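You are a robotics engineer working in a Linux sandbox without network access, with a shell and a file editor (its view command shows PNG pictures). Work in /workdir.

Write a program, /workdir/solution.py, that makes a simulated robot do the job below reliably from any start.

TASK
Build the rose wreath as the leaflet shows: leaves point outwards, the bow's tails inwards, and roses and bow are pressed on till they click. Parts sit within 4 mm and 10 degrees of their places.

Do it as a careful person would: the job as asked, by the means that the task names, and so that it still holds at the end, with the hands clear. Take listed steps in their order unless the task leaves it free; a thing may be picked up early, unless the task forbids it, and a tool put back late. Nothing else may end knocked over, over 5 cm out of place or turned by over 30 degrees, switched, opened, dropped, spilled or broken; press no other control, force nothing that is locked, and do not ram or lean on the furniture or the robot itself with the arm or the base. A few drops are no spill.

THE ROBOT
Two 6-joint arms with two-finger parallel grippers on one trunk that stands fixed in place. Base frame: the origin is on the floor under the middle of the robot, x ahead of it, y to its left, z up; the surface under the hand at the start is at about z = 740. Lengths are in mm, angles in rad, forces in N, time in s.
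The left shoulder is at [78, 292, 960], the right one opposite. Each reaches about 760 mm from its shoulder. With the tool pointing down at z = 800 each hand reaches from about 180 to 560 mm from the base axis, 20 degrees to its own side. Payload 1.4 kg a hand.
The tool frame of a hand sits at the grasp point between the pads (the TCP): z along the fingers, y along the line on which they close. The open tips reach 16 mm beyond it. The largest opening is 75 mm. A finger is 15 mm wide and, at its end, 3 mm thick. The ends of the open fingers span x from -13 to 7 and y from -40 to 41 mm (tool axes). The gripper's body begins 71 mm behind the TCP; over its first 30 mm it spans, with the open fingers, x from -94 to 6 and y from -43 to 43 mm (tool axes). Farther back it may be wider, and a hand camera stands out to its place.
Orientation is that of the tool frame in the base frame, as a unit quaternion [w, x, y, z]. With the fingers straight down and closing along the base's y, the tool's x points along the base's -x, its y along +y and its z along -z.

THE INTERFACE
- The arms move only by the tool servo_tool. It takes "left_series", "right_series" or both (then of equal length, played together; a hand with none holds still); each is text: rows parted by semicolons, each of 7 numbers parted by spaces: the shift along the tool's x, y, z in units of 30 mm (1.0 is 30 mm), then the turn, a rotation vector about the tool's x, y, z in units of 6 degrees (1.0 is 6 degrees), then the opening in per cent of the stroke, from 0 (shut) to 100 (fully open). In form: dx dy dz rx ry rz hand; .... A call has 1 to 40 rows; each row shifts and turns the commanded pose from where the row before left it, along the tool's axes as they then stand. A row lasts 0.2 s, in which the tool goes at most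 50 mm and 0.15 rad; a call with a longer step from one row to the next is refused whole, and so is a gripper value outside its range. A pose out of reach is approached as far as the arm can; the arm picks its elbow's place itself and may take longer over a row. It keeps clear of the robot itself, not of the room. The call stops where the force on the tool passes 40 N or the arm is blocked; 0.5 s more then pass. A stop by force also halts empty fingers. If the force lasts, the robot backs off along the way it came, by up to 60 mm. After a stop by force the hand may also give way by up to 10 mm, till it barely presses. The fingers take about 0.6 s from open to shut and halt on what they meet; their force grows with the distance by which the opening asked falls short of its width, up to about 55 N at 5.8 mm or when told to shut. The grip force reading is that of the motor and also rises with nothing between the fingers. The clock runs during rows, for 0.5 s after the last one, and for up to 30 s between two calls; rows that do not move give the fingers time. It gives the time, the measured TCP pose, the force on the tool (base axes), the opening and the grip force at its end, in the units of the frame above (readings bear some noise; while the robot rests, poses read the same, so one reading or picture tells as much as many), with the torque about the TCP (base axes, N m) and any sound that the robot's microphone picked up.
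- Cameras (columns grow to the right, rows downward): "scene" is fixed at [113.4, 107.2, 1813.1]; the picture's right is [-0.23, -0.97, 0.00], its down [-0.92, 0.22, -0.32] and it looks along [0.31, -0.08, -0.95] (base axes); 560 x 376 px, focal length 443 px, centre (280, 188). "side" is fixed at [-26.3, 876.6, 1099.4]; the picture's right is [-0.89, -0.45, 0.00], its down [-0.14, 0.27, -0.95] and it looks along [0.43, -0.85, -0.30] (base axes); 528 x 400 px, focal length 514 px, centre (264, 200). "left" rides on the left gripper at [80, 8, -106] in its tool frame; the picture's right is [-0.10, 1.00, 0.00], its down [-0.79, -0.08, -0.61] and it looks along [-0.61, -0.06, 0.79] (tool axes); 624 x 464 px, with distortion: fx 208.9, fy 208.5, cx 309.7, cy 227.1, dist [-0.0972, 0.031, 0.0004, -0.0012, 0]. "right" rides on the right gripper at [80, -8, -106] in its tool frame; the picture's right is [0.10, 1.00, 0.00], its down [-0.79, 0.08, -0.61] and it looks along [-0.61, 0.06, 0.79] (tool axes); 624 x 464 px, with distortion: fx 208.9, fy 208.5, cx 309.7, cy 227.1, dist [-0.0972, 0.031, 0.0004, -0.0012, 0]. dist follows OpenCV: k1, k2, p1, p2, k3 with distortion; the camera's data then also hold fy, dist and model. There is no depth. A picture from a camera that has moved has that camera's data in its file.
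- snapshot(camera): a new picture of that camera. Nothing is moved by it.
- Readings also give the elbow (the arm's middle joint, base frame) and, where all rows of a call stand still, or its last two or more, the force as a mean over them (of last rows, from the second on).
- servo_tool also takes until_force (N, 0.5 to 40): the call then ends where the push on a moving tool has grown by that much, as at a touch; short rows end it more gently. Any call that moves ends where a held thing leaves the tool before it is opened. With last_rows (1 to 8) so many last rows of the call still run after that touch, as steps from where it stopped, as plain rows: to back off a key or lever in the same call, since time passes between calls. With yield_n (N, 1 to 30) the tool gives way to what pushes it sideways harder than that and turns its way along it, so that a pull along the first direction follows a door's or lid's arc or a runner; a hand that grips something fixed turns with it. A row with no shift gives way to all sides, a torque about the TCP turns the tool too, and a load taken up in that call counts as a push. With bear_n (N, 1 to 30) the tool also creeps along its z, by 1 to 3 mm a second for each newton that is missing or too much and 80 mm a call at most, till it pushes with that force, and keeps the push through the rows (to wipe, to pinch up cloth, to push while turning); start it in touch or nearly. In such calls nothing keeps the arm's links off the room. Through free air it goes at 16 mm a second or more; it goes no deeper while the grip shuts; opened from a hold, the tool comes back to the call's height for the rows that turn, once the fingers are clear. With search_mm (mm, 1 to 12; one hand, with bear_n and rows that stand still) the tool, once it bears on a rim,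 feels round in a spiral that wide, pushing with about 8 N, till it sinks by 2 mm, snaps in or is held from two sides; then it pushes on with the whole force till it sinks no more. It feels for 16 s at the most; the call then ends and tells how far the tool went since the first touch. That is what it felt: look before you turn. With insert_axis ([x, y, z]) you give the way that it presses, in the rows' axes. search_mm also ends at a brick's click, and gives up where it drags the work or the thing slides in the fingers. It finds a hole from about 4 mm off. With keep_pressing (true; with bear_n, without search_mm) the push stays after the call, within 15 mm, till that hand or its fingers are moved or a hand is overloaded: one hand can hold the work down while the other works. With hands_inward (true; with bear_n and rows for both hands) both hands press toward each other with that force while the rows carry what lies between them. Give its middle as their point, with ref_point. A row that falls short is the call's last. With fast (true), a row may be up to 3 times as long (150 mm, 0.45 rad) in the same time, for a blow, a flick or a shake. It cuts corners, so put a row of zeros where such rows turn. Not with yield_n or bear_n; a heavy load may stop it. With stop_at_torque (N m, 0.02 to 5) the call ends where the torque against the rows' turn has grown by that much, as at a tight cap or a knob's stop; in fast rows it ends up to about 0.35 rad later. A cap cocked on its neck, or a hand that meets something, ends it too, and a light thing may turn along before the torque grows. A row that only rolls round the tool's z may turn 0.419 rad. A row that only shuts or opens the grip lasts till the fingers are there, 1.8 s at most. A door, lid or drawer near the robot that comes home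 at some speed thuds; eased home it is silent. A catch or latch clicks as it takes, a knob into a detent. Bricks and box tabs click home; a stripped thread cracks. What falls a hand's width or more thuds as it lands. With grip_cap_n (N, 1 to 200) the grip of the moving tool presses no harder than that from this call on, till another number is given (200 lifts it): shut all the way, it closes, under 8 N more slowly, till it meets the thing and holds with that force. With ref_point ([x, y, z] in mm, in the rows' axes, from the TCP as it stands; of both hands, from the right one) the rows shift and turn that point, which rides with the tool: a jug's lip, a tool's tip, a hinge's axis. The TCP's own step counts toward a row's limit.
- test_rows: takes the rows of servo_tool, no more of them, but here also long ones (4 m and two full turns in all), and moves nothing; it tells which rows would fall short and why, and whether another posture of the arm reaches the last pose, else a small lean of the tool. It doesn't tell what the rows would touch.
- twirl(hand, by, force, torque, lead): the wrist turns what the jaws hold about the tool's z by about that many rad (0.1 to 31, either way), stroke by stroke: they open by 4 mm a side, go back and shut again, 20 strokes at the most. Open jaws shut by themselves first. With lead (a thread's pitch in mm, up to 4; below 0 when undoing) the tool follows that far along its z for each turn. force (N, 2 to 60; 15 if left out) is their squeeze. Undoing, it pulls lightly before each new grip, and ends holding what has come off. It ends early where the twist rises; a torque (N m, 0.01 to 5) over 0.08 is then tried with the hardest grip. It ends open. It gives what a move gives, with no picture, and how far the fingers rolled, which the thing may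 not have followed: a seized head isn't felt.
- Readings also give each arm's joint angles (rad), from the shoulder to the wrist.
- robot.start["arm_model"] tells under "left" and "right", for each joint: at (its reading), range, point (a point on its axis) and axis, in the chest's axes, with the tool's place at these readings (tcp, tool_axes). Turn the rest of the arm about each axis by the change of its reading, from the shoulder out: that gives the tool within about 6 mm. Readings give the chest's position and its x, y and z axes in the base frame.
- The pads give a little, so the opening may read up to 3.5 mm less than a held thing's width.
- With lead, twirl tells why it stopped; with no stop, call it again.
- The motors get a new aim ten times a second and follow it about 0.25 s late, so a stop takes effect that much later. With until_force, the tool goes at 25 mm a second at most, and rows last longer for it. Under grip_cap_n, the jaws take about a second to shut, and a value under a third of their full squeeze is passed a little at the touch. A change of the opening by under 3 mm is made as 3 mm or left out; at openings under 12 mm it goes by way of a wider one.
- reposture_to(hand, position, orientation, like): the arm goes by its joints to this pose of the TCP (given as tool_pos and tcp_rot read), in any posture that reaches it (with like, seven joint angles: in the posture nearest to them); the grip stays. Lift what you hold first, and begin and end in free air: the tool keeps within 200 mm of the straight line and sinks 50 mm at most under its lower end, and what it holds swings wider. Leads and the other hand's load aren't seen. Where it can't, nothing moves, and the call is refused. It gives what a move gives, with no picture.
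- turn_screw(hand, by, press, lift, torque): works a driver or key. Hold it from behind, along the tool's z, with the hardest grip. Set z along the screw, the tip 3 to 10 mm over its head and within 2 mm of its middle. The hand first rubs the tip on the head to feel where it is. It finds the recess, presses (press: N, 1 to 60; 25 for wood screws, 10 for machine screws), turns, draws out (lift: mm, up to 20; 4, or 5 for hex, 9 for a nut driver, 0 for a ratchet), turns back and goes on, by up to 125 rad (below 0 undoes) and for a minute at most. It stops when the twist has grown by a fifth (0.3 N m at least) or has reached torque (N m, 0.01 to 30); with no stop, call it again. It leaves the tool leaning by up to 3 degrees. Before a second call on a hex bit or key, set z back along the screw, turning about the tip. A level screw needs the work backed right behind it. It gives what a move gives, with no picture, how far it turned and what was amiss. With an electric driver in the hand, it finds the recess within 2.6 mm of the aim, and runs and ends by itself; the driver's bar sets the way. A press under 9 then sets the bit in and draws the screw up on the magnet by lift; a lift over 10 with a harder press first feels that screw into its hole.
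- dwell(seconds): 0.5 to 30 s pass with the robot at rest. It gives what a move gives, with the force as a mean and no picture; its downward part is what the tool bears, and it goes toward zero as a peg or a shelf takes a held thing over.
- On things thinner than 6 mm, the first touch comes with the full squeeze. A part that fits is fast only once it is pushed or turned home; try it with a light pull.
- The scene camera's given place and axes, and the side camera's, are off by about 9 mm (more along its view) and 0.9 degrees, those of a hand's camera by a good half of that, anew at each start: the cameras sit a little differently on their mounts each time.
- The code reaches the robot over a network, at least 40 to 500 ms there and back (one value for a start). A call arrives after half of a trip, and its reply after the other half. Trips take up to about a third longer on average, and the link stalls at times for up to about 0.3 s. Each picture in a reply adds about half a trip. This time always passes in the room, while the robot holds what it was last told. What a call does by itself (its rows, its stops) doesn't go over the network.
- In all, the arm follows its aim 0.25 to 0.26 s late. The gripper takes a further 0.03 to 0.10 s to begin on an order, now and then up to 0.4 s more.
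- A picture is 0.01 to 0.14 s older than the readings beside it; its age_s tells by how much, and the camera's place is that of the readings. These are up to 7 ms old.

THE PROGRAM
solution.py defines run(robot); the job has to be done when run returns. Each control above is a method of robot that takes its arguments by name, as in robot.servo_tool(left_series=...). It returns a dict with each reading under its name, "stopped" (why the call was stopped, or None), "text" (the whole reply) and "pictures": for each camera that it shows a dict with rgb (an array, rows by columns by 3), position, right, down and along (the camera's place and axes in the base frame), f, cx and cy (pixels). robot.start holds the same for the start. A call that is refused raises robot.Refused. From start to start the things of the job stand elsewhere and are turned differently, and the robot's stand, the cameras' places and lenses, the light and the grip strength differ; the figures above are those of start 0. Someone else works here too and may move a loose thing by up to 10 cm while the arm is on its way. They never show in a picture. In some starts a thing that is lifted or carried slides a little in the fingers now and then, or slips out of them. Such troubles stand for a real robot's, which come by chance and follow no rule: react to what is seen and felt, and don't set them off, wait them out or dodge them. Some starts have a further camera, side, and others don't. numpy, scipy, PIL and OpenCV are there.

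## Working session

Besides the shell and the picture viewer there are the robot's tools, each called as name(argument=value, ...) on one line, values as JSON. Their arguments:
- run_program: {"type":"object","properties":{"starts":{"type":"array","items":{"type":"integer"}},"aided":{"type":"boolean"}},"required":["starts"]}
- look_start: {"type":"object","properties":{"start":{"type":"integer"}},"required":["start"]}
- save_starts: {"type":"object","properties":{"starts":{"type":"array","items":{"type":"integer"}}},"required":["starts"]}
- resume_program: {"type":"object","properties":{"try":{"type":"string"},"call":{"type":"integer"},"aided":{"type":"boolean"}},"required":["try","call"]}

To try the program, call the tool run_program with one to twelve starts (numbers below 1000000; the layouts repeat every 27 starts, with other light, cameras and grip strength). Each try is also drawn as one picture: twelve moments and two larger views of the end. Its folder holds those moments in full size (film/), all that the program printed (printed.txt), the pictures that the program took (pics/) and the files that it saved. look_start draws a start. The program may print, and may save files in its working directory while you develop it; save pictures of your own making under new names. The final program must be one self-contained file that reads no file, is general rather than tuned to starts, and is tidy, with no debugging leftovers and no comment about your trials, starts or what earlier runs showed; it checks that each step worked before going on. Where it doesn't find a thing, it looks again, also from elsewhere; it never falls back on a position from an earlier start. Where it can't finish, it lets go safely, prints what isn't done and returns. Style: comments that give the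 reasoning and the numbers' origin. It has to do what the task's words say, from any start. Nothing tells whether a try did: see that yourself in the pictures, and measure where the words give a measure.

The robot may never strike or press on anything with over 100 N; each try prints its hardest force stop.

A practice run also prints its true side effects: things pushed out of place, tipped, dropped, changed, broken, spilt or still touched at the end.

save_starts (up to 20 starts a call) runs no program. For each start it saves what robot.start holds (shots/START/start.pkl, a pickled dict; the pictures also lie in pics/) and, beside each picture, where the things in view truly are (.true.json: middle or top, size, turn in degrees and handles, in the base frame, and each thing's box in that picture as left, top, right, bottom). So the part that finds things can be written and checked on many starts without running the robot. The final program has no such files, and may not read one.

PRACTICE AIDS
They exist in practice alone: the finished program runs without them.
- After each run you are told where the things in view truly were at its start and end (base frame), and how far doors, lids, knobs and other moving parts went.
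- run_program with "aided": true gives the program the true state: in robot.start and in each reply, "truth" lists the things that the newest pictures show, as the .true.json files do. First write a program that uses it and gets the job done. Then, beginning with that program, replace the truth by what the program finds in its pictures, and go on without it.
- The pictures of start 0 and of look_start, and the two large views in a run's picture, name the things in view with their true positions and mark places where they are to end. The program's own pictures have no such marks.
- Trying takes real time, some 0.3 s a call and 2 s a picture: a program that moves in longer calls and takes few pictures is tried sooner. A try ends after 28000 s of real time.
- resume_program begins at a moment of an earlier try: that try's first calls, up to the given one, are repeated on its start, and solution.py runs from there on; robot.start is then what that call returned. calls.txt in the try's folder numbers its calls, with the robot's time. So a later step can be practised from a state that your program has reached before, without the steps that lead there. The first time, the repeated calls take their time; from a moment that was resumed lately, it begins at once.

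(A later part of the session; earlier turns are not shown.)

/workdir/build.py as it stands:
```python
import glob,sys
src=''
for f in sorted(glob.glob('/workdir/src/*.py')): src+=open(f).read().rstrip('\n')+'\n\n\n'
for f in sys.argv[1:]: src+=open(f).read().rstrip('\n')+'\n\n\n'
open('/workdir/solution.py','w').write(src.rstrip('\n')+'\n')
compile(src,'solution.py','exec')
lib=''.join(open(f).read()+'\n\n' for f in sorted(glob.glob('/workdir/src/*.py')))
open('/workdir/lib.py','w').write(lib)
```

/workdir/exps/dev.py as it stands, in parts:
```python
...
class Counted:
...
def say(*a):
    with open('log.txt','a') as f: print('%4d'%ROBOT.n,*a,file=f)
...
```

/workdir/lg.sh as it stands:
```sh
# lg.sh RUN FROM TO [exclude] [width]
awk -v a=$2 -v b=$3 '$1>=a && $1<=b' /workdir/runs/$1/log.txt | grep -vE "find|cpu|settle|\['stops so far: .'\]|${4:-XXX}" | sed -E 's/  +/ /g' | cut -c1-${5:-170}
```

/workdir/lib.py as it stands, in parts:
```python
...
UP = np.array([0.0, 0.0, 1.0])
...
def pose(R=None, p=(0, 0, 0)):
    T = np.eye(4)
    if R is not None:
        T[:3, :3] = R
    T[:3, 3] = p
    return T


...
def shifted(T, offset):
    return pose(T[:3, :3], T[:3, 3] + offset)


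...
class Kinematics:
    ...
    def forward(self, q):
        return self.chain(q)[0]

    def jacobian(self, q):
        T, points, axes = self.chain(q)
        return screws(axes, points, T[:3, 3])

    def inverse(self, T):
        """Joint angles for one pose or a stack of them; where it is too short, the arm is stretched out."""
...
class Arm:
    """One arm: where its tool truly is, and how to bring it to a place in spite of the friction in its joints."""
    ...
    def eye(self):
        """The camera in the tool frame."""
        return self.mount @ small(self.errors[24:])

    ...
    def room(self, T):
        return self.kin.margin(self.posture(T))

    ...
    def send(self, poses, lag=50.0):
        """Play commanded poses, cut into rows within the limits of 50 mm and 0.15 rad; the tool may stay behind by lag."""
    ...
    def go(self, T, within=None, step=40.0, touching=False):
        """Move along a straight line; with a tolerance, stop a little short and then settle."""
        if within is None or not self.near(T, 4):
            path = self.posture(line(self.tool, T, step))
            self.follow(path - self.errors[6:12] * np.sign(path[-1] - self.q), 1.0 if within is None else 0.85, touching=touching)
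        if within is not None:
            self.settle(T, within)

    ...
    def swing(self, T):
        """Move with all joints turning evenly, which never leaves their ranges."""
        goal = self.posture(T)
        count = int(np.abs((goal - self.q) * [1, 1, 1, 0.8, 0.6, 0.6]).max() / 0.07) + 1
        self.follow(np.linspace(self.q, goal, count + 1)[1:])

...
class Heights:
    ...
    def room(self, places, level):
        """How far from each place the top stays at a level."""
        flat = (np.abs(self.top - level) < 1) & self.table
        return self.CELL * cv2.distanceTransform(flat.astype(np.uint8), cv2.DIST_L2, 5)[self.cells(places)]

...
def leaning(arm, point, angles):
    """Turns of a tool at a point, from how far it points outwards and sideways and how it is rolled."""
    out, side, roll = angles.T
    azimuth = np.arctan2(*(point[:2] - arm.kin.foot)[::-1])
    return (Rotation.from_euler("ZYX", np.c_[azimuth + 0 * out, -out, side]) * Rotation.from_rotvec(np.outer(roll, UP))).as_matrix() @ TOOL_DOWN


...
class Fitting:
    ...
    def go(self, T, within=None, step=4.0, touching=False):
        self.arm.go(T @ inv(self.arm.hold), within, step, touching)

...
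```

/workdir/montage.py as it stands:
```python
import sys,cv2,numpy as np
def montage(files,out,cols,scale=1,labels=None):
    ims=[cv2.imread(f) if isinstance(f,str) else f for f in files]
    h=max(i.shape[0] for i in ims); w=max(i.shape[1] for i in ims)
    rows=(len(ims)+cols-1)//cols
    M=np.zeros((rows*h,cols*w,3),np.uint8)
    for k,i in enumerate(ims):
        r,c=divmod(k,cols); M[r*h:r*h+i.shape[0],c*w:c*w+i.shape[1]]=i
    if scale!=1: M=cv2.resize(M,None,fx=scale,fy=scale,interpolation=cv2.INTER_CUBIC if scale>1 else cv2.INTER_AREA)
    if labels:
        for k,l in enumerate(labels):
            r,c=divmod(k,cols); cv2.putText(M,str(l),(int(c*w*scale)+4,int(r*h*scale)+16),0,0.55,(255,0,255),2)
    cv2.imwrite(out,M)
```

View /workdir/tmp/seen.png

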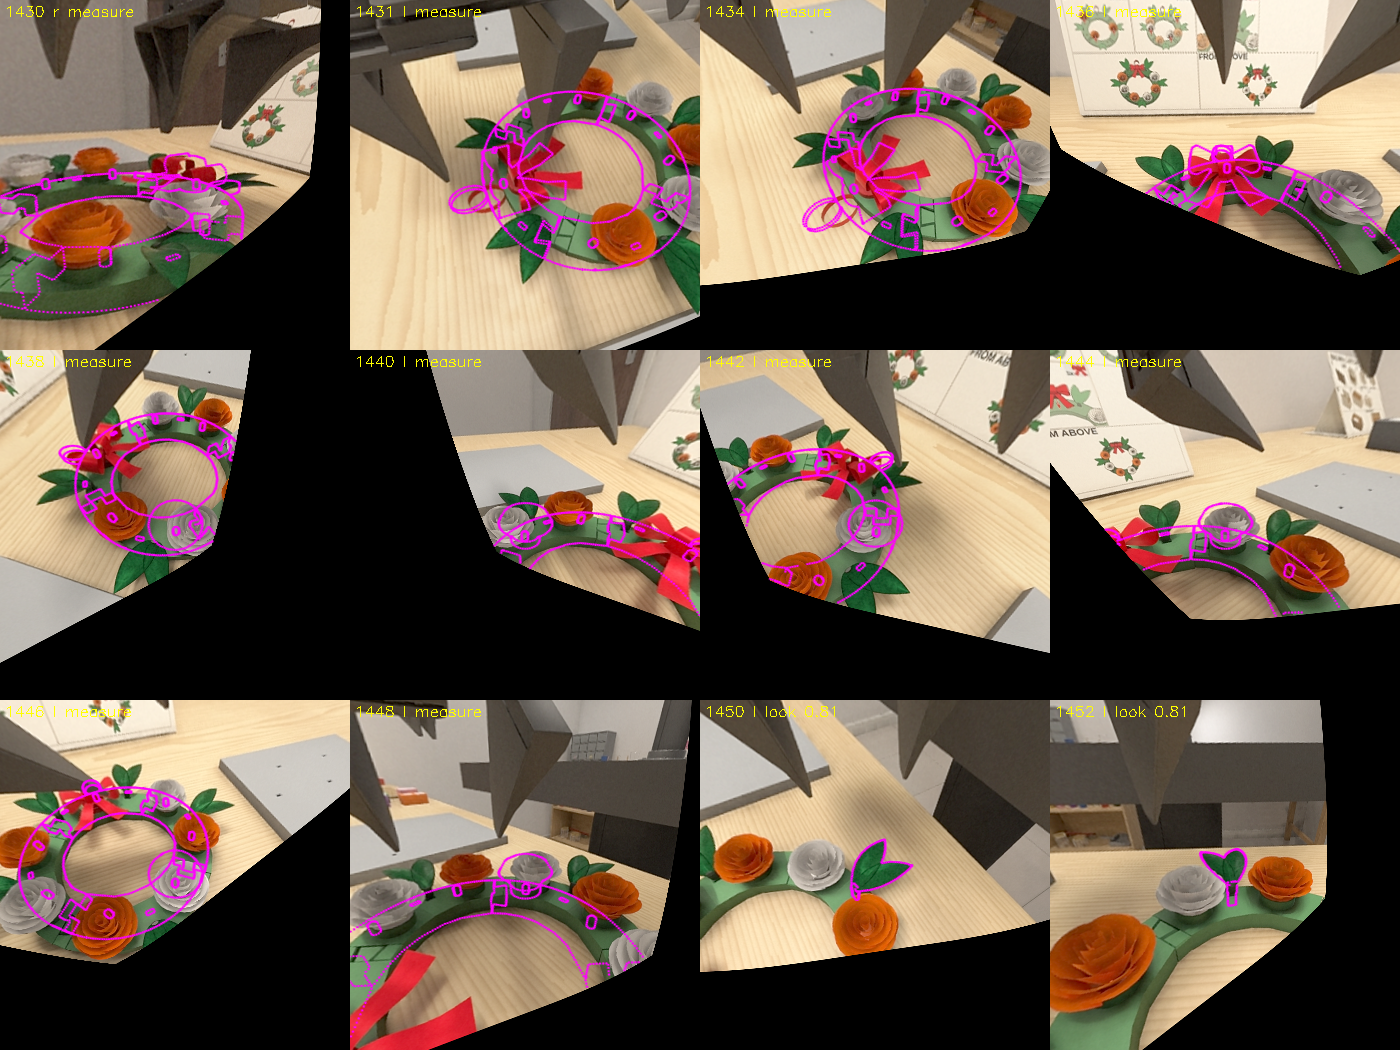

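```bash
cd /workdir && export OMP_NUM_THREADS=1; ./lg.sh 051_start10 1452 2000 "before|width|held 0|off anchor|press|peg|witness|leaf \[|leaf over|plan|holds" 150 | grep -E "SETB|FETCH|BRING|ring 0.[0-3]" | head -40; grep -c . runs/051_start10/log.txt; python3 seen.py 051_start10 300 2340-2352 4
```

```text
1465 BRING 10.4 seat None [344.6 299.5 775.6] lean 20 room 0.71
1484 BRING 11.1 seat None [345.9 297.1 773.1] lean 6 room 0.84
1504 BRING 6.6 seat None [346.7 295.9 772.6] lean 6 room 0.84
1523 BRING 6.6 seat None [346.4 296. 772.9] lean 6 room 0.83
1553 BRING 1.0 seat (3, 1) [414.6 -27.6 772.4] lean 3 room 0.19
1559 measure [-0.2 -0.1 -0.2 1.1 0.9 -0.2] [ 33. 151.] [120. 167.] ring 0.22 [-0.6 -0.7 0.8] [-1.2 -0.8 0.6] [ 0. -1.1 0.8] [-1. -1.1 0.6]
1559 measure [-0.1 -0.2 -0.2 1. 0.8 -0.2] [ 26. 151.] [102. 163.] ring 0.21 [ 0.4 -0.7 0.7] [ 0. -0.3 0.6] [ 0.6 -0.6 0.7] [-0.1 -0.3 0.5]
1559 SETBACK the wreath has moved
1559 BRING 1.1 seat (3, -1) [420.8 -26.5 772.4] lean 3 room 0.15
1568 measure [-0.3 -0.1 0. 0.7 0.8 -0.8] [ 0. 150.] [ 3. 163.] ring 0.17 [ 0.4 -1.1 0.5] [-0.2 -1.1 0.4] [ 0.9 -1.3 0.7] [ 0.1 -1.2 0.4]
1568 measure [-0.3 0.1 0.1 0.9 0.9 -0.9] [ 2. 148.] [ 9. 167.] ring 0.16 [-0.1 -0.9 0.9] [-0.4 -0.3 0.8] [-0.2 -0.7 1. ] [-0.9 -0.1 0.8]
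1568 SETBACK the wreath has moved
1568 BRING 6.3 seat None [426.3 294. 777.7] lean 14 room 0.49
1596 BRING 0.9 seat (1, 1) [362.9 190.3 779.9] lean 23 room 0.80
1602 measure [ 0.1 -1.3 -1.5 -1.2 0.3 0.5] [56. 35.] [122. 94.] ring 0.21 [-1.5 2.3 1.2] [-1.9 2. 1.3] [-1.1 1.5 1.2] [-1.9 1. 1.2]
1602 SETBACK the wreath has moved
1602 BRING 0.9 seat (1, 1) [371.1 204.2 780.7] lean 23 room 0.83
1833 SETBACK the leaf does not go into its slot
1833 BRING 7.3 seat None [ 405. -146.8 784.2] lean 37 room 0.42
1867 BRING 0.6 seat (2, -1) [296.9 99. 785.5] lean 2 room 0.29
1940 SETBACK a place is out of the right arm's reach
1940 BRING 5.1 seat None [252.5 -50.9 763. ] lean 34 room 0.51
1968 BRING 0.4 seat (0, -1) [509.4 16.1 779.1] lean 22 room 0.29
1974 measure [ 0.1 -0.1 -0. 0. 0.2 0.1] [ 0. 127.] [ 53. 183.] ring 0.21 [-1.9 -3.6 -0.7] [ 0.1 -1.5 -0.3] [-3.3 -1.3 -0.4] [-1.5 0.1 -0.2]
1974 measure [ 0.7 -0.7 -0.2 -0.4 -0.3 0.3] [ 12. 126.] [ 62. 178.] ring 0.35 [-0.4 0.6 0.2] [1.8 1.6 0.3] [-1.8 2.1 0. ] [-0.1 2.5 0. ]
1974 SETBACK the wreath has moved
1974 BRING 0.4 seat (0, -1) [501.4 12.2 779.1] lean 22 room 0.31
1983 measure [ 0.3 -0.2 -0. -0. 0.2 0. ] [ 0. 136.] [ 31. 183.] ring 0.34 [0.2 0.6 0.3] [2.5 1.7 0.3] [-1.5 2.4 0. ] [0.5 2.9 0.1]
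1983 measure [ 0.3 -0.2 -0. -0. 0.2 -0. ] [ 0. 136.] [ 31. 183.] ring 0.32 [-1.2 -0.5 -0.2] [ 1.3 0.7 -0.1] [-2.8 1.5 -0.3] [-0.7 2.2 -0.3]
1983 SETBACK the wreath has moved
1983 BRING 6.7 seat None [560.4 203.4 758. ] lean 12 room 0.30
1200
```

View /workdir/tmp/seen.png

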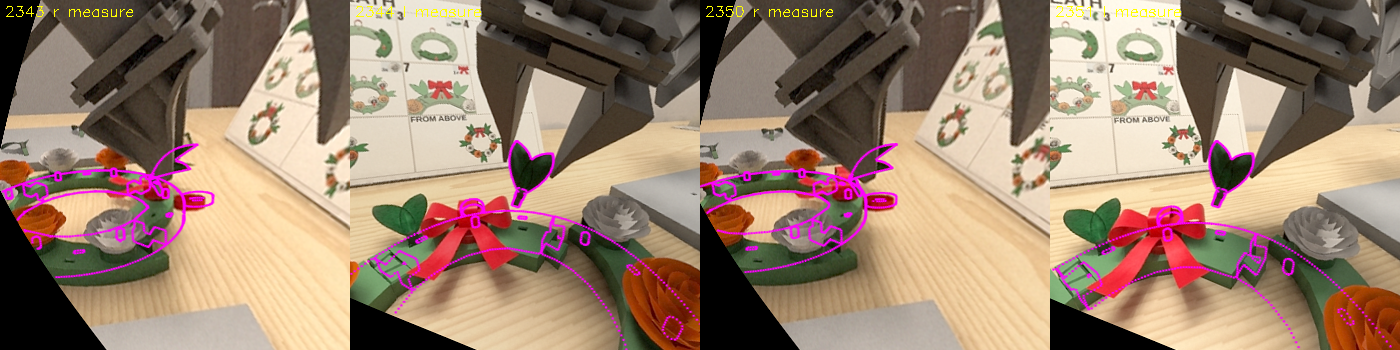

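```bash
cd /workdir && sed -n 1,330p src/c_vision.py
```

```text
# ---------------------------------------------------------------- pictures

PAINTS = ("green", "red", "orange", "white")


def ramp(x, zero, one):
    return np.clip((x - zero) / (one - zero), 0, 1)


def camera_pose(picture):
    axes = np.array([picture["right"], picture["down"], picture["along"]]).T
    return pose(Rotation.from_matrix(axes).as_matrix(), picture["position"])


def sample(image, pixels):
    """An image's values between its pixels."""
    flat = np.reshape(pixels, (-1, 2)).astype(np.float32)
    width = min(max(len(flat), 1), 4096)
    padded = np.resize(flat, (len(flat) // width + 1, width, 2))
    values = cv2.remap(image, padded, None, cv2.INTER_LINEAR, borderMode=cv2.BORDER_REPLICATE)
    return values.reshape(-1, *image.shape[2:])[:len(flat)].reshape(np.shape(pixels)[:-1] + image.shape[2:]).astype(np.float32)


class View:
    """One picture, the pose of its camera, and how much each pixel looks like each material."""

    def __init__(self, picture, T=None, wood=(0.19, -0.33), board=0.63):
        self.picture, self.rgb = picture, picture["rgb"]
        self.size = np.array(self.rgb.shape[1::-1])
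        self.focal = np.array([picture["f"], picture.get("fy", picture["f"])])
        self.centre = np.array([picture["cx"], picture["cy"]])
        self.dist = np.array(picture.get("dist", [0] * 5), float)
        self.T = camera_pose(picture) if T is None else T
        self.hidden = np.zeros(self.rgb.shape[:2], np.uint8)
        # Log colour ratios do not change with brightness; the bare table top sets their zero, which removes the cast.
        log = np.log(cv2.GaussianBlur(self.rgb.astype(np.float32), (0, 0), 0.6) + 5)
        red, blue, light = log[..., 0] - log[..., 1], log[..., 2] - log[..., 1], log[..., 1]
        table = (red > 0.04) & (red < 0.4) & (red - blue > 0.3) & (blue > -0.75) & (light > 4.2)
        self.wood = (np.median(red[table]), np.median(blue[table])) if table.mean() > 0.03 else wood
        self.tint = (np.dstack([red - self.wood[0], blue - self.wood[1], light]) * 4096).astype(np.int16)
        self.board = board  # how much bluer than the table a board is
        self.paints = {}

    def like(self, names, pixels):
        """For each material named, how much these pixels look like it, from 0 to 1."""
        red, blue, light = np.moveaxis(sample(self.tint, pixels) / 4096, -1, 0)
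        rules = {
            "green": lambda: ramp(red + 0.45 * np.clip(blue, 0, 1), -0.12, -0.36),
            "orange": lambda: ramp(red, 0.15, 0.45) * ramp(blue, -0.1, -0.5),
            "red": lambda: ramp(red, 0.3, 0.7) * ramp(blue, -0.1, 0.15),
            "grey": lambda: ramp(blue, 0.12, 0.26) * ramp(np.abs(red + 0.2), 0.3, 0.17) * ramp(light, 3.3, 3.9),
            "white": lambda: rules["grey"]() * ramp(blue - red - self.board, -0.025, -0.07),
            "wood": lambda: ramp(np.hypot(red, blue), 0.22, 0.12),
            "table": lambda: ramp(np.hypot(red, blue), 0.16, 0.08),  # the same, for its sunny and shady parts alike, but strictly
            "brass": lambda: ramp(red - blue, -0.25, 0.3),
            # The rest only serve to find edges along a row of pixels.
            "black": lambda: -light,
            "greens": lambda: rules["green"]() * (1 + ramp(red, -0.7, -1.15)),  # a leaf's is deeper than an arc's
            "dark": lambda: ramp(light - light.max(-1, keepdims=True), -0.25, -0.7),
            "any": lambda: np.stack([(blue - red) / 0.16, light / 0.9, red / 0.5], -1)}
        return [rules[name]() for name in names]

    def board_tints(self, points):
        """How much bluer than the table the grey at these points is."""
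        pixels, seen = self.sees(points)
        red, blue, _ = sample(self.tint, pixels).T / 4096
        return (blue - red)[seen & (self.like(["grey"], pixels)[0] > 0.9)]

    def paint(self, name):
        """The same for the whole picture, from 0 to 255."""
        if name not in self.paints:
            self.paints[name] = (255 * self.like([name], np.indices(self.size).T)[0]).astype(np.uint8)
        return self.paints[name]

    def pixels(self, local):
        """Pixels of points given in the camera's own frame."""
        xy = local[..., :2] / np.maximum(local[..., 2:], 1.0)
        x, y = xy[..., 0], xy[..., 1]
        r2 = np.minimum(x * x + y * y, 6.0)
        k1, k2, p1, p2, _ = self.dist
        bent = xy * (1 + r2 * (k1 + k2 * r2))[..., None]
        bent += np.stack([2 * p1 * x * y + p2 * (r2 + 2 * x * x), p1 * (r2 + 2 * y * y) + 2 * p2 * x * y], -1)
        return bent * self.focal + self.centre

    def project(self, points):
        return self.pixels((np.asarray(points, float) - self.T[:3, 3]) @ self.T[:3, :3])

    def rays(self, pixels):
        K = np.array([[self.focal[0], 0, self.centre[0]], [0, self.focal[1], self.centre[1]], [0, 0, 1]])
        xy = cv2.undistortPointsIter(np.reshape(pixels, (-1, 1, 2)).astype(float), K, self.dist, None, None,
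                                     (cv2.TERM_CRITERIA_COUNT, 20, 0))[:, 0]
        return unit(np.c_[xy, np.ones(len(xy))] @ self.T[:3, :3].T)

    def on_plane(self, pixels, height):
        rays = self.rays(pixels)
        return self.T[:3, 3] + rays * ((height - self.T[2, 3]) / np.minimum(rays[:, 2:], -1e-3))

    def inside(self, pixels, border=2):
        return ((pixels > border) & (pixels < self.size - 1 - border)).all(-1)

    def shows(self, pixels, border=2):
        return self.inside(pixels, border) & (sample(self.hidden, pixels) == 0)

    def sees(self, points):
        """The pixels of points, and whether the picture shows them."""
        local = (np.asarray(points, np.float32) - self.T[:3, 3].astype(np.float32)) @ self.T[:3, :3].astype(np.float32)
        pixels = self.pixels(local)
        return pixels, self.shows(pixels) & (local[..., 2] > 20)

    def behind(self, things):
        """A copy in which these shapes, each with its pose, count as hidden."""
        view, cover = copy.copy(self), np.zeros_like(self.hidden)
        for shape, T in things:
            shape.draw(self, T, cover, value=255)
        view.hidden = self.hidden | cv2.dilate(cover, cv2.getStructuringElement(cv2.MORPH_ELLIPSE, (5, 5)))
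        return view


def thin(points, spacing):
    return points[np.unique(np.round(points / spacing), axis=0, return_index=True)[1]]


class Shape:
    """A rigid thing as triangle meshes, each of one material, from which its outline in any view follows."""

    def __init__(self, pieces, spacing=2.0):
        self.materials = sorted({material for material, _, _ in pieces})
        self.convex = len(pieces) == 1
        offsets = np.cumsum([0] + [len(points) for _, points, _ in pieces])
        self.vertices = np.vstack([points for _, points, _ in pieces]).astype(float)
        self.faces = np.vstack([np.array(faces) + offset for (_, _, faces), offset in zip(pieces, offsets)])
        self.face_material = np.concatenate([[self.materials.index(m)] * len(faces) for m, _, faces in pieces])
        self.inlaid = np.isin(np.array(self.materials)[self.face_material], ["brass", "dark"])  # always seen on top
        self.painted = np.isin(np.array(self.materials)[self.face_material], PAINTS)
        corners = self.vertices[self.faces]
        self.middles = corners.mean(1)
        crossed = np.cross(corners[:, 1] - corners[:, 0], corners[:, 2] - corners[:, 0])
        self.normals, self.areas = unit(crossed), np.linalg.norm(crossed, axis=1) / 2
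        sides = {}
        for face, triangle in enumerate(self.faces):
            for a, b in zip(triangle, np.roll(triangle, 1)):
                sides.setdefault((min(a, b), max(a, b)), []).append(face)
        marks = []  # points along every edge that can be an outline: an open border or a fold
        for (a, b), faces in sides.items():
            if len(faces) == 1 or self.normals[faces[0]] @ self.normals[faces[1]] < 0.9999:
                count = max(1, round(np.linalg.norm(self.vertices[a] - self.vertices[b]) / spacing))
                marks += [(a, b, (i + 0.5) / count, faces[0], faces[-1]) for i in range(count)]
        a, b, share, first, second = (np.array(column) for column in zip(*marks))
        along = self.vertices[b] - self.vertices[a]
        self.marks, self.mark_faces = self.vertices[a] + along * share[:, None], np.c_[first, second]
        self.tangents = unit(along)
        self.lengths = np.linalg.norm(along, axis=1) / np.maximum(1, np.round(np.linalg.norm(along, axis=1) / spacing))
        self.middle = (self.vertices.min(0) + self.vertices.max(0)) / 2

    def surface(self):
        """Points about 1.5 mm apart all over the faces."""
        points = [self.vertices]
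        for a, b, c in self.vertices[self.faces]:
            count = int(max(np.linalg.norm(b - a), np.linalg.norm(c - a))) + 1
            u, v = np.mgrid[:count + 1, :count + 1].reshape(2, -1, 1) / count
            points.append((a + u * (b - a) + v * (c - a))[(u + v)[:, 0] < 1.001])
        return thin(np.vstack(points), 1.5)

    def sparse(self):
        return thin(self.surface, 5.0)

    def size(self):
        return np.linalg.norm(self.sparse - self.middle, axis=1).mean()

    def corners(self):
        """The corners of the coloured faces, and from each the way into the thing."""
        corners = thin(self.vertices[np.unique(self.faces[self.painted])], 6)
        return corners, unit(np.array([self.surface[np.linalg.norm(self.surface - corner, axis=1) < 6].mean(0) - corner for corner in corners]))

    def spots(self):
        """For each coloured material, points spread evenly over its faces."""
        areas = self.areas * self.painted
        faces = np.searchsorted(np.cumsum(areas), (np.arange(70) + 0.5) / 70 * areas.sum())
        points = np.einsum("nk,nki->ni", np.random.default_rng(0).dirichlet([0.7] * 3, 70), self.vertices[self.faces[faces]])
        return {self.materials[m]: points[self.face_material[faces] == m] for m in np.unique(self.face_material[faces])}

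    def draw(self, view, T, image, corner=(0, 0), scale=1.0, value=None):
        """Paint the shape, far faces first; a pixel gets its material's number, counted from 1."""
        local = apply(inv(view.T) @ T, self.vertices)
        pixels = np.clip((view.pixels(local) - corner) * scale * 16, -1e5, 1e5).round().astype(np.int32)[self.faces]
        depth = np.linalg.norm(local, axis=1)[self.faces].mean(1)
        order = np.argsort(self.inlaid * 1000.0 - depth)
        for face in order[(local[:, 2] > 5)[self.faces[order]].all(1)]:
            cv2.fillConvexPoly(image, pixels[face], value or int(self.face_material[face]) + 1, cv2.LINE_8, 4)
        return image

    def outline(self, view, T):
        """Visible outline marks: their numbers, pixels, outward normals and materials."""
        to_camera = inv(view.T) @ T
        eye = inv(to_camera)[:3, 3]
        facing = (((eye - self.middles) * self.normals).sum(1) > 0)[self.mark_faces]
        chosen = np.flatnonzero((facing[:, 0] != facing[:, 1]) | (self.mark_faces[:, 0] == self.mark_faces[:, 1]))
        local = apply(to_camera, self.marks[chosen])
        pixels = view.pixels(local)
        seen = view.inside(pixels) & (local[:, 2] > 15)
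        chosen, local, pixels = chosen[seen], local[seen], pixels[seen]
        if not len(chosen):
            return chosen, pixels, pixels, chosen
        faces = self.mark_faces[chosen, 0]
        tangents = self.tangents[chosen]
        along = unit(view.pixels(local + 0.1 * tangents @ to_camera[:3, :3].T) - pixels)
        normals = along[:, ::-1] * [1, -1]
        inward = unit(self.middles[faces] - self.marks[chosen]) @ to_camera[:3, :3].T
        normals *= -np.sign(((view.pixels(local + 0.1 * inward) - pixels) * normals).sum(1))[:, None]
        materials = self.face_material[faces]
        if self.convex:
            return chosen, pixels, normals, materials
        corner, scale = pixels.min(0) - 4, 3.0
        image = self.draw(view, T, np.zeros(((pixels.max(0) + 4 - corner) * scale).astype(int)[::-1], np.uint8), corner, scale)
        inner, outer = (image[tuple(((pixels + step * normals - corner) * scale).round().astype(int).T[::-1])] for step in (-0.4, 1.0))
        seen = (inner == materials + 1) & (outer != inner)
        return chosen[seen], pixels[seen], normals[seen], materials[seen]


def find_edges(view, material, pixels, normals, reach):
    """Along each normal, the offset in pixels at which the material ends, and how clearly it does."""
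    steps = np.arange(-reach - 3, reach + 3.01, 0.5)
    lines = pixels[:, None] + steps[:, None] * normals[:, None]
    values, = view.like([{"white": "any", "green": "greens"}.get(material, material)], lines)  # white hardly differs from a board
    total = np.cumsum(np.concatenate([0 * values[:, :1], values], 1), 1)
    inner, outer = (total[:, 6:-7] - total[:, :-13]) / 6, (total[:, 13:] - total[:, 7:-6]) / 6
    drop = inner - outer if values.ndim == 2 else np.minimum(np.linalg.norm(inner - outer, axis=2), 1.2) * 0.8
    best = np.argmax(drop * np.exp(-0.5 * (steps[6:-6] / reach) ** 2), 1)
    rows = np.arange(len(best))
    offset, clear = steps[6:-6][best], drop[rows, best]
    # The exact edge is where the colours just inside and just outside are mixed half and half.
    across = np.arange(-2.5, 2.51, 0.5)
    for _ in range(2):
        colours = sample(view.rgb, pixels[:, None] + (offset[:, None] + across)[..., None] * normals[:, None])
        outside, deep, near = colours[:, -3:].mean(1), colours[:, :3].mean(1), colours[:, 2:5].mean(1)
        inside = np.where((((near - outside) ** 2 - (deep - outside) ** 2).sum(1) > 0)[:, None], near, deep)  # a stem is only two pixels wide
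        contrast = ((inside - outside) ** 2).sum(1)
        mix = ((colours - outside[:, None]) * (inside - outside)[:, None]).sum(2) / np.maximum(contrast, 1)[:, None]
        offset = offset + np.clip(np.clip(mix[:, 2:-2], -0.1, 1.1).sum(1) * 0.5 - 1.75, -1, 1)
    found = pixels + offset[:, None] * normals
    free = view.shows(found, 3) & view.shows(pixels)
    return offset, ramp(clear, 0.2, 0.55) * ramp(np.sqrt(contrast), 6, 25) * free, free


def match(view, shape, T, reach):
    """Compare a shape's outline with a picture.

    Gives for each mark its place, the gradient (pixels per mm) of its move along the normal, the offset to the
    edge found, that edge's clearness, the mark's length in pixels and whether nothing hides it."""
    chosen, pixels, normals, materials = shape.outline(view, T)
    offsets, clear, free = np.zeros(len(chosen)), np.zeros(len(chosen)), np.zeros(len(chosen), bool)
    for number in np.unique(materials):
        own = materials == number
        offsets[own], clear[own], free[own] = find_edges(view, shape.materials[number], pixels[own], normals[own], reach)
    points = apply(T, shape.marks[chosen])
    moves = (view.project(points + 0.05 * np.eye(3)[:, None]) - pixels) / 0.05
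    lengths = np.linalg.norm(np.einsum("kni,nk->ni", moves, shape.tangents[chosen] @ T[:3, :3].T), axis=1) * shape.lengths[chosen]
    return points, (moves * normals).sum(2).T, offsets, clear, lengths, free


class Guess:
    """A shape's pose while it is being fitted, with the covariance of its move about a pivot away from the expected pose."""

    def __init__(self, shape, T, spread, views=(), pivot=None, trust=None, expected=None):
        self.shape, self.T, self.stiffness = shape, T, np.linalg.inv(spread)
        self.expected = T if expected is None else expected
        self.pivot = apply(T, shape.middle) if pivot is None else pivot
        self.views, self.trust = [copy.copy(view) for view in views], trust
        self.met, self.shown = np.zeros((2, len(views)))  # outline in each picture, in pixels: on an edge, and in all

    @property
    def surprise(self):
        """How far it lies from the expected pose, in standard deviations."""
        move = twist(self.expected, self.T, self.pivot)
        return np.sqrt(move @ self.stiffness @ move)

    @property
    def share(self):
        return self.met.sum() / max(self.shown.sum(), 10)

    @property
    def best_share(self):
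        """The same in the picture that shows the most of it; others may show it edge on, or against its own colour."""
        return self.met.max() / max(self.shown[self.met.argmax()], 10)


def fit(guesses, reaches, doubts=(), ties=()):
    """Move shapes till their outlines lie on the edges in their pictures, which all have in the same order.

    With doubts, one covariance for each picture, the cameras move too.  A tie is the numbers of two shapes with the same
    pivot, a frame on each and the covariance of the one in the other.  Gives what the pictures tell of the moves."""
    cameras = [Guess(None, view.T, doubt, pivot=view.T[:3, 3]) for view, doubt in zip(guesses[0].views, doubts)]
    unknowns = guesses + cameras
    places = np.arange(6 * len(unknowns)).reshape(-1, 6)
    for reach in reaches:
        told, g = np.zeros((places.size, places.size)), np.zeros(places.size)
        for own, guess in zip(places, guesses):
            for number, view in enumerate(guess.views):
                points, moves, offsets, clear, lengths, free = match(view, guess.shape, guess.T, reach)
                lengths = np.minimum(lengths, 6) * (guess.trust(apply(inv(guess.T), points)) if guess.trust else 1)
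                J, where = np.c_[moves, np.cross(points - guess.pivot, moves)], own
                if cameras:
                    J, where = np.c_[J, -moves, np.cross(moves, points - cameras[number].pivot)], np.r_[own, places[len(guesses) + number]]
                # Marks within some 20 pixels of each other err alike, hence the small weight of one pixel's length.
                weights = 0.05 * lengths * clear / ((reach / 4) ** 2 + offsets ** 2)
                told[np.ix_(where, where)] += J.T @ (J * weights[:, None])
                g[where] += J.T @ (weights * offsets)
                guess.met[number], guess.shown[number] = lengths * clear @ np.exp(-0.5 * offsets ** 2), lengths @ free
        for i, j, first, second, play in ties:
            A, B, pivot = guesses[i].T @ first, guesses[j].T @ second, guesses[i].pivot
            weight, J = np.linalg.inv(freedoms(A, pivot) @ play @ freedoms(A, pivot).T), np.zeros((6, places.size))
            J[:, places[i]], J[:, places[j]] = np.eye(6), -np.eye(6)
            told, g = told + J.T @ weight @ J, g + J.T @ weight @ twist(A, B, pivot)
        g += np.concatenate([each.stiffness @ twist(each.T, each.expected, each.pivot) for each in unknowns])
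        for each, move in zip(unknowns, np.linalg.solve(told + block_diag(*(each.stiffness for each in unknowns)), g)[places]):
            each.T = nudge(each.T, move, each.pivot)
        for guess in guesses:
            for view, camera in zip(guess.views, cameras):
                view.T = camera.T
    return told


def loose(shift, turn):
    """A covariance from the spreads of shift and turn, each one number or three."""
    return np.diag(np.r_[np.ones(3) * shift, np.ones(3) * turn] ** 2)
```

```bash
cd /workdir && grep -nE "SETBACK|BRING" runs/051_start5/log.txt | cut -d: -f2- | sed -E 's/  +/ /g' | cut -c1-100 | head -30; for s in 5 7 4 2 10 3; do echo -n "L$s arcs: "; awk '/BRING/{if(n)printf "%d ",n; n=0} /arc over/{n++}' runs/051_start$s/log.txt; echo -n " leaves: "; awk '/BRING/{if(n)printf "%d(%s) ",n,r; n=0; r=$NF} /leaf over/{n++}' runs/051_start$s/log.txt;  echo -n " pegs: "; awk '/BRING/{if(n)printf "%d(%s) ",n,r; n=0; r=$NF} /peg over/{n++}' runs/051_start$s/log.txt; echo; done
```

```text
 76 BRING 5.6 seat None [326.9 251.6 758. ] lean 5 room 0.72
 100 BRING 4.1 seat None [527.8 208.5 762.8] lean 2 room 0.27
 124 BRING 3.9 seat None [ 423. -263.5 780.6] lean 1 room 0.52
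 160 BRING 0.4 seat (0, 0) [329.8 85.7 762.2] lean 38 room 0.40
 187 BRING 0.4 seat (1, 0) [317.5 42.9 760.2] lean 37 room 0.79
 223 BRING 0.1 seat (3, 0) [467.9 78.8 761.6] lean 0 room 0.20
 274 BRING 0.0 seat (2, 0) [437.2 -33.9 760.5] lean 7 room 0.27
 488 SETBACK the arc does not go into its joint
 488 BRING 0.0 seat (2, 0) [445.9 -31.9 761.4] lean 6 room 0.26
 711 SETBACK the arc does not go into its joint
 711 BRING 4.2 seat None [456.9 373.9 776.5] lean 5 room 0.43
 734 BRING 0.0 seat (2, 0) [455.5 -30.9 760.4] lean 8 room 0.22
 885 SETBACK the leaf has been moved
 902 BRING 6.1 seat None [ 466. -153.6 779.4] lean 31 room 0.37
 903 SETBACK stopped in row 3 (right hand): the held thing left the tool; the commanded pose is now 
 946 BRING 4.7 seat None [ 468.4 -149.7 776.6] lean 19 room 0.25
 970 BRING 0.5 seat (2, 1) [478.8 -53.1 776.8] lean 30 room 0.30
1018 BRING 0.1 seat (0, -1) [308.2 81.4 777.2] lean 1 room 0.43
1072 SETBACK the leaf was not gripped well
1094 SETBACK the leaf was not gripped well
1108 BRING 0.5 seat (3, -1) [495.3 100. 778. ] lean 29 room 0.44
1149 BRING 7.1 seat None [ 489.3 -180.8 784.1] lean 35 room 0.36
1171 BRING 0.5 seat (0, -1) [390.7 135.4 782.1] lean 30 room 0.25
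1343 SETBACK no grasp for the leaf
1365 SETBACK no grasp for the leaf
1385 SETBACK no grasp for the leaf
1406 SETBACK no grasp for the leaf
1426 SETBACK no grasp for the leaf
1447 SETBACK no grasp for the leaf
1467 SETBACK no grasp for the leaf
L5 arcs: 1 1 13 13 7  leaves: 1(0.30) 1(0.43) 1(0.44)  pegs: 
L7 arcs: 1 9 7 6  leaves: 1(0.48) 1(0.29) 2(0.10)  pegs: 
L4 arcs: 3 2 11  leaves: 3(0.20) 1(0.34) 1(0.18)  pegs: 
L2 arcs: 5 1 2  leaves: 1(0.34) 1(0.19) 1(0.15)  pegs: 
L10 arcs: 1 1 2  leaves: 1(0.26) 1(0.58) 9(0.26) 1(0.55) 1(0.23) 10(0.83) 2(0.29) 1(0.34)  pegs: 1(0.32) 2(0.38) 1(0.65) 2(0.49) 4(0.30) 1(0.44) 2(0.24) 
L3 arcs: 1 2 5  leaves: 1(0.31) 9(0.35) 2(0.35) 1(0.13) 10(0.63) 10(0.62) 2(0.53) 1(0.30) 4(0.62)  pegs: 1(0.53) 1(0.19) 1(0.12) 1(0.10) 10(0.07) 1(0.39) 
```

```bash
cd /workdir && ./lg.sh 051_start5 274 400 "off anchor" 165 | head -42; export OMP_NUM_THREADS=1; python3 seen.py 051_start5 150 318-319,336-338,367-370 3
```

```text
 274 held 0 [-0.1 -1.6 0.4 -0. -0.2 1.9] [374.] [468.]
 274 BRING 0.0 seat (2, 0) [437.2 -33.9 760.5] lean 7 room 0.27
 278 witness 1.9 0.0 390.0 [-0.2 -0.8 0.5] own [0.4 0. 0.9]
 280 measure [ 0.1 0. -0.5 -0.2 -0. 0.3] [ 72. 314.] [ 89. 350.] ring 0.85 [1.4 2.3 0.3] [1.4 1.9 0.1] [0.3 0.1 0.8]
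 286 measure [-0. -0. 0.2 0.1 0.1 -0. ] [ 46. 342.] [ 61. 376.] ring 0.86 [-0.5 -0.5 -0.1] [-0.3 -0.4 -0. ] [-0.4 -0.5 -0.2]
 296 arc over -1 [ 0.5 -0.1 -0. ] [ 0.2 0.3 14.9]
 299 measure [ 0. -0. 0. 0.1 -0.1 0.1] [ 52. 346.] [ 64. 376.] ring 0.85 [-0.8 -0.2 -0.1] [-0.6 -0.1 -0.1] [-1. -0.2 -0.2]
 299 arc down [ 2.1 1.6 13.7] [-0.6 -4.5 23.1] [-0.2 1.1 2.8]
 305 measure [-0. -0. -0.2 0. -0.2 0. ] [ 38. 331.] [ 62. 358.] ring 0.85 [1. 0.4 0.6] [0.9 0.2 0.4] [1.2 0.8 0.7]
 308 arc over -1 [ 0.5 -0.1 -0. ] [ 0. 0.2 16.1]
 311 measure [-0. 0. 0.1 0.1 0.1 -0. ] [ 40. 340.] [ 61. 369.] ring 0.86 [-0.6 -0.5 -0.7] [ 0.1 -0.1 -0.5] [-0.7 -0.6 -0.8]
 311 arc down [ 0.4 0.3 10.1] [-1.6 -2. 18.7] [0.1 0.2 1.6]
 319 measure [ 0. 0. 0. 0. -0.3 0.1] [ 46. 313.] [ 63. 344.] ring 0.85 [0.4 0.1 0.3] [1.1 0.2 0.4] [0.5 0.1 0.4]
 322 arc over 1 [-0.6 -0.1 0. ] [-1.1 -0.4 16.1]
 325 measure [ 0. -0. 0. 0.3 0. -0. ] [ 54. 310.] [ 75. 348.] ring 0.85 [ 0.1 -0. 0. ] [ 1. -0.1 -0.1] [-0. 0.2 -0.1]
 325 arc down [-0. 0. 10.8] [ 0.5 -0.4 11.1] [-4.9 4.4 1. ]
 330 measure [-0. -0. -0.1 -0.3 0. -0. ] [ 49. 313.] [ 70. 346.] ring 0.86 [-0.1 -0.2 0.1] [-0.4 -0.3 0.2] [-0.1 -0.3 0.1]
 340 arc over -1 [ 0.6 -1. -0. ] [ 0.1 -0.3 15.3]
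 343 measure [ 0. -0. 0.1 0.2 -0.1 -0. ] [ 50. 317.] [ 73. 345.] ring 0.85 [-0.3 -0.4 -0.3] [-0. -0.4 -0.3] [-0.3 -0.2 -0.3]
 343 arc down [0.9 0.4 9.4] [ 0.4 -1.7 18.9] [-0.5 1.5 1.2]
 351 measure [ 0. -0. -0.2 0. -0.2 0.1] [ 52. 313.] [ 66. 343.] ring 0.85 [-0. -0.7 0. ] [ 0.5 -0.2 0.3] [-0.2 -0.7 0.1]
 359 arc over 1 [0.5 0.3 0. ] [ 0.6 0.2 16. ]
 362 measure [ 0. -0. 0.1 0.3 -0.1 -0. ] [ 52. 309.] [ 77. 345.] ring 0.85 [ 0.5 0.4 -0.2] [ 1.3 0.1 -0.2] [ 0.3 1.1 -0.2]
 362 arc down [ 0.4 1.4 12. ] [ 3.8 -0. 14. ] [-5.7 5.2 1.2]
 371 measure [-0. 0. -0.1 -0.4 0.1 -0.1] [ 57. 311.] [ 81. 339.] ring 0.85 [ 0.1 -0.1 -0.1] [ 0.1 -0.6 -0.4] [ 0. 0.2 -0.1]
 381 arc over -1 [-0.7 -0.3 0. ] [ 1.4 0.3 16.3]
 384 measure [ 0. 0. 0.2 0.1 0.1 -0. ] [ 47. 315.] [ 70. 342.] ring 0.85 [ 0.1 -0.6 -0. ] [-0.6 -0.7 0.1] [ 0. -0.7 0. ]
 384 arc down [ 0.5 1.2 11.6] [ 1.5 -0.6 21.1] [0.4 0.7 2.5]
 390 measure [-0. -0. -0.2 -0.1 -0.1 0.1] [ 56. 311.] [ 81. 338.] ring 0.85 [-0.2 -0. 0.3] [-0.2 0. 0.4] [-0.2 -0.1 0.4]
 393 arc over -1 [ 1.6 -0.8 0. ] [ 0.6 1.6 16.1]
 396 measure [ 0.1 0. 0.2 0.2 0.1 -0. ] [ 65. 333.] [ 82. 370.] ring 0.85 [-0.2 -0.4 -0.2] [-0.1 -0.4 -0.2] [-0.3 -0.4 -0.3]
 396 arc down [ 0.6 4.1 12.9] [ 4.6 -0.5 22.3] [ 0.6 -0.9 4. ]
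```

```bash
cd /workdir && cat > arcs.py <<'E'
import sys,re
for run in sys.argv[1:]:
    out=[];
    for l in open(f'/workdir/runs/{run}/log.txt'):
        n=[float(x) for x in re.findall(r'-?\d+\.?\d*',l)]
        if 'BRING' in l and out and out[-1]!='\n': out.append('\n')
        if 'arc over' in l: way=n[1]; over=n[5:8]
        if 'arc down' in l:
            z=n[1:-3]; i=3*(way>0 and len(z)>3); o=3-i
            out.append('%s(%.1f,%.1f)%.1f%s'%('+' if way>0 else '-',z[i],z[i+1],z[i+2],'/%.1f'%z[o+2] if len(z)>3 else ''))
    print(run,' '.join(out))
E
python3 arcs.py 051_start{5,7,4,2,10,3}
```

```text
051_start5 -(-0.3,-0.2)5.8 
 +(0.1,-0.6)8.6 
 -(2.1,1.6)13.7/23.1 -(0.4,0.3)10.1/18.7 +(0.5,-0.4)11.1/10.8 -(0.9,0.4)9.4/18.9 +(3.8,-0.0)14.0/12.0 -(0.5,1.2)11.6/21.1 -(0.6,4.1)12.9/22.3 -(-1.3,0.0)7.5/17.1 +(0.4,-0.6)11.3/10.4 -(-0.1,4.7)12.8/22.2 -(-0.9,-0.2)7.8/17.8 +(0.1,-1.2)10.9/10.4 -(-1.2,0.3)9.7/19.0 
 -(-0.4,1.3)11.0/20.0 -(-1.1,0.7)6.5/15.8 +(1.3,0.9)11.5/10.2 +(1.1,1.0)11.3/10.2 +(4.2,2.0)13.7/11.1 -(0.1,0.7)9.5/18.7 +(4.2,0.7)13.7/10.8 -(-0.9,0.5)9.2/19.1 +(0.4,0.2)10.8/8.9 +(4.8,1.4)13.7/12.3 -(-0.6,0.3)8.0/17.8 +(3.3,-0.3)13.7/11.3 -(-0.8,0.9)10.0/19.6 
 -(-1.3,2.1)11.2/21.0 -(1.3,2.9)15.1/24.7 -(-0.1,0.4)8.5/17.9 +(1.7,1.3)12.4/10.3 +(2.3,1.4)13.4/10.7 -(0.5,-0.6)8.5/17.8 +(0.4,0.6)8.2/7.0 

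051_start7 -(-0.4,0.5)7.8 
 +(4.9,-0.3)15.1 +(4.1,2.1)14.4 +(1.5,3.4)14.4 +(1.7,1.0)12.8 +(4.6,1.0)14.3 +(4.2,0.1)14.3 +(3.7,0.2)14.4 +(2.7,2.0)14.3 +(3.0,-3.2)14.2 
 +(5.4,1.7)14.5 +(4.7,-0.2)14.4 +(1.2,-0.7)12.7 +(5.0,-0.8)14.4 +(3.5,1.4)14.2 +(9.0,-0.4)19.2 +(-0.8,0.0)9.2 
 -(-2.9,0.9)13.5/23.2 -(-0.6,1.2)10.6/21.4 -(-0.9,-0.1)6.3/16.9 +(0.7,5.0)14.5/12.4 -(-0.7,-0.1)6.8/17.2 +(-0.5,0.1)8.1/7.1 

051_start4 -(1.3,-0.3)12.0 -(0.3,-0.5)10.9 -(0.0,1.4)5.7 
 +(6.2,0.3)14.2 +(0.4,1.0)4.5 
 -(-0.4,-0.4)7.2/16.4 +(-2.4,2.6)13.3/11.3 -(-0.1,0.2)10.6/19.1 -(-0.2,-0.0)6.9/15.6 +(-1.7,3.8)13.6/12.0 -(-0.3,-0.3)5.8/14.3 +(-1.4,4.2)13.7/13.0 -(0.3,-0.8)7.4/16.1 +(1.8,2.9)13.8/12.0 -(-0.4,-0.7)8.3/17.4 +(0.1,0.4)7.8/7.3 

051_start2 +(2.6,1.1)13.8 +(2.7,1.5)14.0 +(3.9,2.6)14.3 +(1.6,0.1)12.3 +(0.5,-0.1)7.2 
 -(0.2,1.1)6.6 
 -(-0.6,-0.0)9.3/18.0 +(0.5,0.5)9.4/8.5 

051_start10 -(-0.0,0.8)4.4 
 +(-0.0,0.1)7.1 
 -(-0.5,0.0)5.7/15.1 +(-0.2,-0.5)6.0/5.2 

051_start3 +(-0.0,0.2)5.9 
 -(-0.2,1.2)10.8 -(-0.7,-0.3)7.4 
 -(3.4,0.3)14.6/22.1 -(3.1,-0.0)14.5/23.1 -(7.0,-1.0)14.6/21.4 -(-0.4,-0.3)4.8/15.1 +(0.1,0.4)2.2/0.2 
```

```bash
cd /workdir && grep -nE "BRING" runs/051_start7/log.txt | cut -d: -f2- | sed -E 's/  +/ /g' | cut -c1-100 | head -9; awk '$1>=250 && $1<=375' runs/051_start7/log.txt | grep -E "arc |settle|witn" | sed -E 's/  +/ /g' | cut -c1-150 | head -40
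```

```text
 61 BRING 3.9 seat None [ 424.1 -163.3 780.6] lean 0 room 0.56
 86 BRING 4.1 seat None [376. 194.3 766.3] lean 10 room 0.69
 115 BRING 0.4 seat (0, 0) [582. 110.4 760.3] lean 38 room 0.36
 141 BRING 0.0 seat (1, 0) [495.2 143.9 759.9] lean 0 room 0.22
 189 BRING 1.3 seat (3, 0) [530.8 -13. 758.1] lean 30 room 0.15
 387 BRING 1.3 seat (3, 0) [531.5 -12.3 759.6] lean 29 room 0.14
 601 BRING 4.7 seat None [509.3 363.3 777. ] lean 52 room 0.56
 622 BRING 0.8 seat (2, 0) [437.5 46.2 758.3] lean 0 room 0.27
 770 BRING 10.9 seat None [ 560.5 -163.6 774.7] lean 20 room 0.26
 250 settle [ 0. 5. 4. 2. -1. -1.] [ 4. 15. 13. 7. -7. -3.] [-0.2 0.8 0.2]
 251 settle [-0. 4. 3. 0. -2. -2.] [ 4. 18. 14. 6. -7. -4.] [ 2.3 -2.2 0.9]
 252 settle [ -0. 4. -13. 2. -1. -1.] [ 4. 25. -0. 9. -7. -2.] [0.1 0.2 0.9]
 261 settle [ 0. -2. 5. -0. -2. 2.] [ 3. -15. 17. -5. -16. -2.] [ 3.5 -3.1 -1.4]
 262 settle [-0. -3. 8. -4. 2. 2.] [ 2. -21. 26. -8. -15. -2.] [ 2.7 -2. -1.5]
 263 arc over 1 [-0.7 -0. -0. ] [-0.7 -0.2 15.3]
 266 arc down [ 1.5 3.4 14.4] [-4.4 2.8 1.9]
 278 settle [-0. -3. 9. -1. -0. 3.] [ 4. -15. 25. 4. -8. 9.] [ 2.8 -2.1 -1. ]
 279 settle [-1. -2. 6. 1. -0. 4.] [ 4. -19. 29. 6. -7. 8.] [ 5.7 -5.1 -0.8]
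 280 settle [-1. -2. 6. 1. -0. 4.] [ 4. -20. 29. 6. -7. 10.] [ 6. -4.7 -0.9]
 281 settle [ 1. 0. -15. 6. 0. 2.] [ -0. -21. 9. 11. -7. 13.] [ 7.1 -6.1 -1.6]
 282 arc over 1 [-0.2 -1.3 -0. ] [-2. -1. 12.4]
 285 arc down [ 1.7 1. 12.8] [-2.9 1.4 1.7]
 292 settle [ 1. -2. -0. -3. -0. 1.] [-0. 29. -5. -9. -5. 6.] [-7.8 6.4 0.3]
 293 settle [ 1. -2. 1. -3. -0. 1.] [ 1. -15. -2. -14. -5. 5.] [-1.9 1.3 -1.9]
 302 settle [ 1. 2. -2. -0. 0. 3.] [-2. -8. 16. -3. -6. 5.] [ 4.7 -4.7 -0.8]
 303 settle [ 0. 0. 3. -2. -0. 1.] [ 3. 13. -5. -3. -6. 3.] [-5.7 4.6 -0.3]
 304 settle [-0. 1. 1. -1. -0. 1.] [ 3. 15. 5. -4. -6. 2.] [ 0.2 -0.5 0.2]
 305 settle [-0. 1. 1. 3. -0. 1.] [ 2. 16. 4. -0. -6. 3.] [ 0.3 -0.4 0.4]
 306 arc over 1 [ 0.4 0.4 -0. ] [ 1.2 0.3 16.9]
 309 arc down [ 4.6 1. 14.3] [-3.4 2. 2.8]
 316 settle [-1. -5. 5. -4. -3. -0.] [ 2. 33. -13. 16. -11. 4.] [-5.9 5.5 0.1]
 317 settle [-0. -3. 2. -1. -3. 1.] [ 2. -13. 7. -5. -13. 5.] [ 2.3 -2.1 -1.3]
 318 settle [-1. -3. 3. -3. -3. -0.] [ 1. -16. 11. -7. -18. 4.] [ 1.7 -1.3 -1.3]
 319 settle [ 1. -3. 2. -2. 2. 0.] [ -1. -19. 12. -7. -13. 4.] [ 1. -1.5 -1.9]
 323 arc over 1 [-1.4 -0.6 -0. ] [-0.9 -1.3 15.6]
 326 arc down [ 4.2 0.1 14.3] [-6.4 4.6 1.1]
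 337 settle [ 1. -1. -0. -3. -3. -2.] [ -1. -10. 4. -7. -9. 4.] [ 2.8 -1.9 -1.1]
 338 settle [-0. -1. 2. -3. -3. -1.] [ 2. -14. 4. -8. -12. 4.] [-1.8 1.6 -1.4]
 339 arc over 1 [ 0.9 -1.2 -0. ] [ 1.1 -0.3 15.5]
 342 arc down [ 3.7 0.2 14.4] [-4. 3.6 2.8]
 349 settle [ 0. 1. 2. 5. -4. 1.] [ 6. 17. 2. 2. 1. -7.] [ 3.5 -2.6 0.4]
 350 settle [ 0. 1. 2. 4. -3. 1.] [ 5. 18. 8. 9. -8. -7.] [ 2.5 -1.4 0.4]
 351 settle [ 0. 0. 2. 3. -3. 2.] [ 5. 17. 12. 13. -10. -5.] [ 1.3 -0.6 0.2]
 352 settle [ 0. -2. 8. -2. -3. 2.] [ 5. 13. 20. 12. -14. -6.] [ 1.6 -1.5 0.2]
 361 settle [-0. -5. 5. -2. 2. 2.] [ -4. -17. 18. -6. 10. 4.] [ 2.4 -3. -1.6]
 362 settle [ 0. -4. -7. 5. -5. 1.] [ -4. -20. 11. -1. 6. 3.] [ 6.5 -6.3 -1.5]
 363 settle [-0. -5. -2. 2. -5. 2.] [ -5. -25. -7. 7. -10. 4.] [ 0.2 0. -2.3]
 364 settle [ 1. 3. -4. 3. -2. 2.] [ -3. -22. -13. 10. -9. 4.] [ 2. -2.1 -2.7]
 365 arc over 1 [-0.6 1. -0. ] [ 0.1 0.6 17.5]
```

```bash
cd /workdir && cat > exps/drift.py <<'E'
def run(robot):
    global ROBOT
    ROBOT=Counted(robot); arms=[Arm(ROBOT,'left'),Arm(ROBOT,'right')]; arm=arms[0]; arms[1].swing(arms[1].parking); log=[]; rng=np.random.default_rng(0)
    def rec(tag,**k):
        r=arm.reply; log.append(dict(tag=tag,p=P,q=arm.q,cmd=arm.kin.inverse(arm.command),f=r.get('left_mean force'),f1=r['left_ft_force'],t=r['left_ft_torque'],J=arm.kin.jacobian(arm.q),tool=arm.tool,**k))
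    for P,(p,lean) in enumerate((((531,-13,830),.52),((450,100,830),.17),((330,100,830),0),((590,100,830),.66))):
        p=np.array(p,float); T=pose(leaning(arm,p,np.array([[lean,0,0.3]]))[0],p)
        arm.swing(shifted(T,60*UP)); arm.go(T,1.5); say(P,arm.room(T))
        base=arm.kin.forward(arm.q-arm.BIAS); arm.send([base]*4); rec('still')
        for i in range(3): arm.send([arm.command]*4); rec('still')
        for size in (.1,.5):
            for i in range(14): arm.send([shifted(base,UP*size*(i%2==0))]*4); rec('jit',size=size)
        for i in range(8):
            arm.go(shifted(T,UP+np.r_[rng.normal(size=2),0]),1.0); arm.go(T,.7); rec('over',T=T)
            arm.go(shifted(T,-9*UP),step=2,touching=True); rec('down',T=T)
        for i in range(8):
            arm.go(shifted(T,UP+np.r_[rng.normal(size=2),0]),1.0); arm.go(T,.7); rec('over1',T=T)
            q=arm.q.copy(); e=np.eye(6)[1]; d=-9/arm.kin.jacobian(q)[2,1]
            arm.send([arm.kin.forward(q-arm.BIAS+e*(np.sign(d)*arm.BAND[1]+d*s)) for s in (.3,.65,1,1,1)]); rec('down1',T=T)
        arm.go(shifted(T,60*UP))
    pickle.dump(log,open('drift.pkl','wb'))
E
python3 build.py exps/dev.py exps/drift.py
```

```text
(no output)
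```

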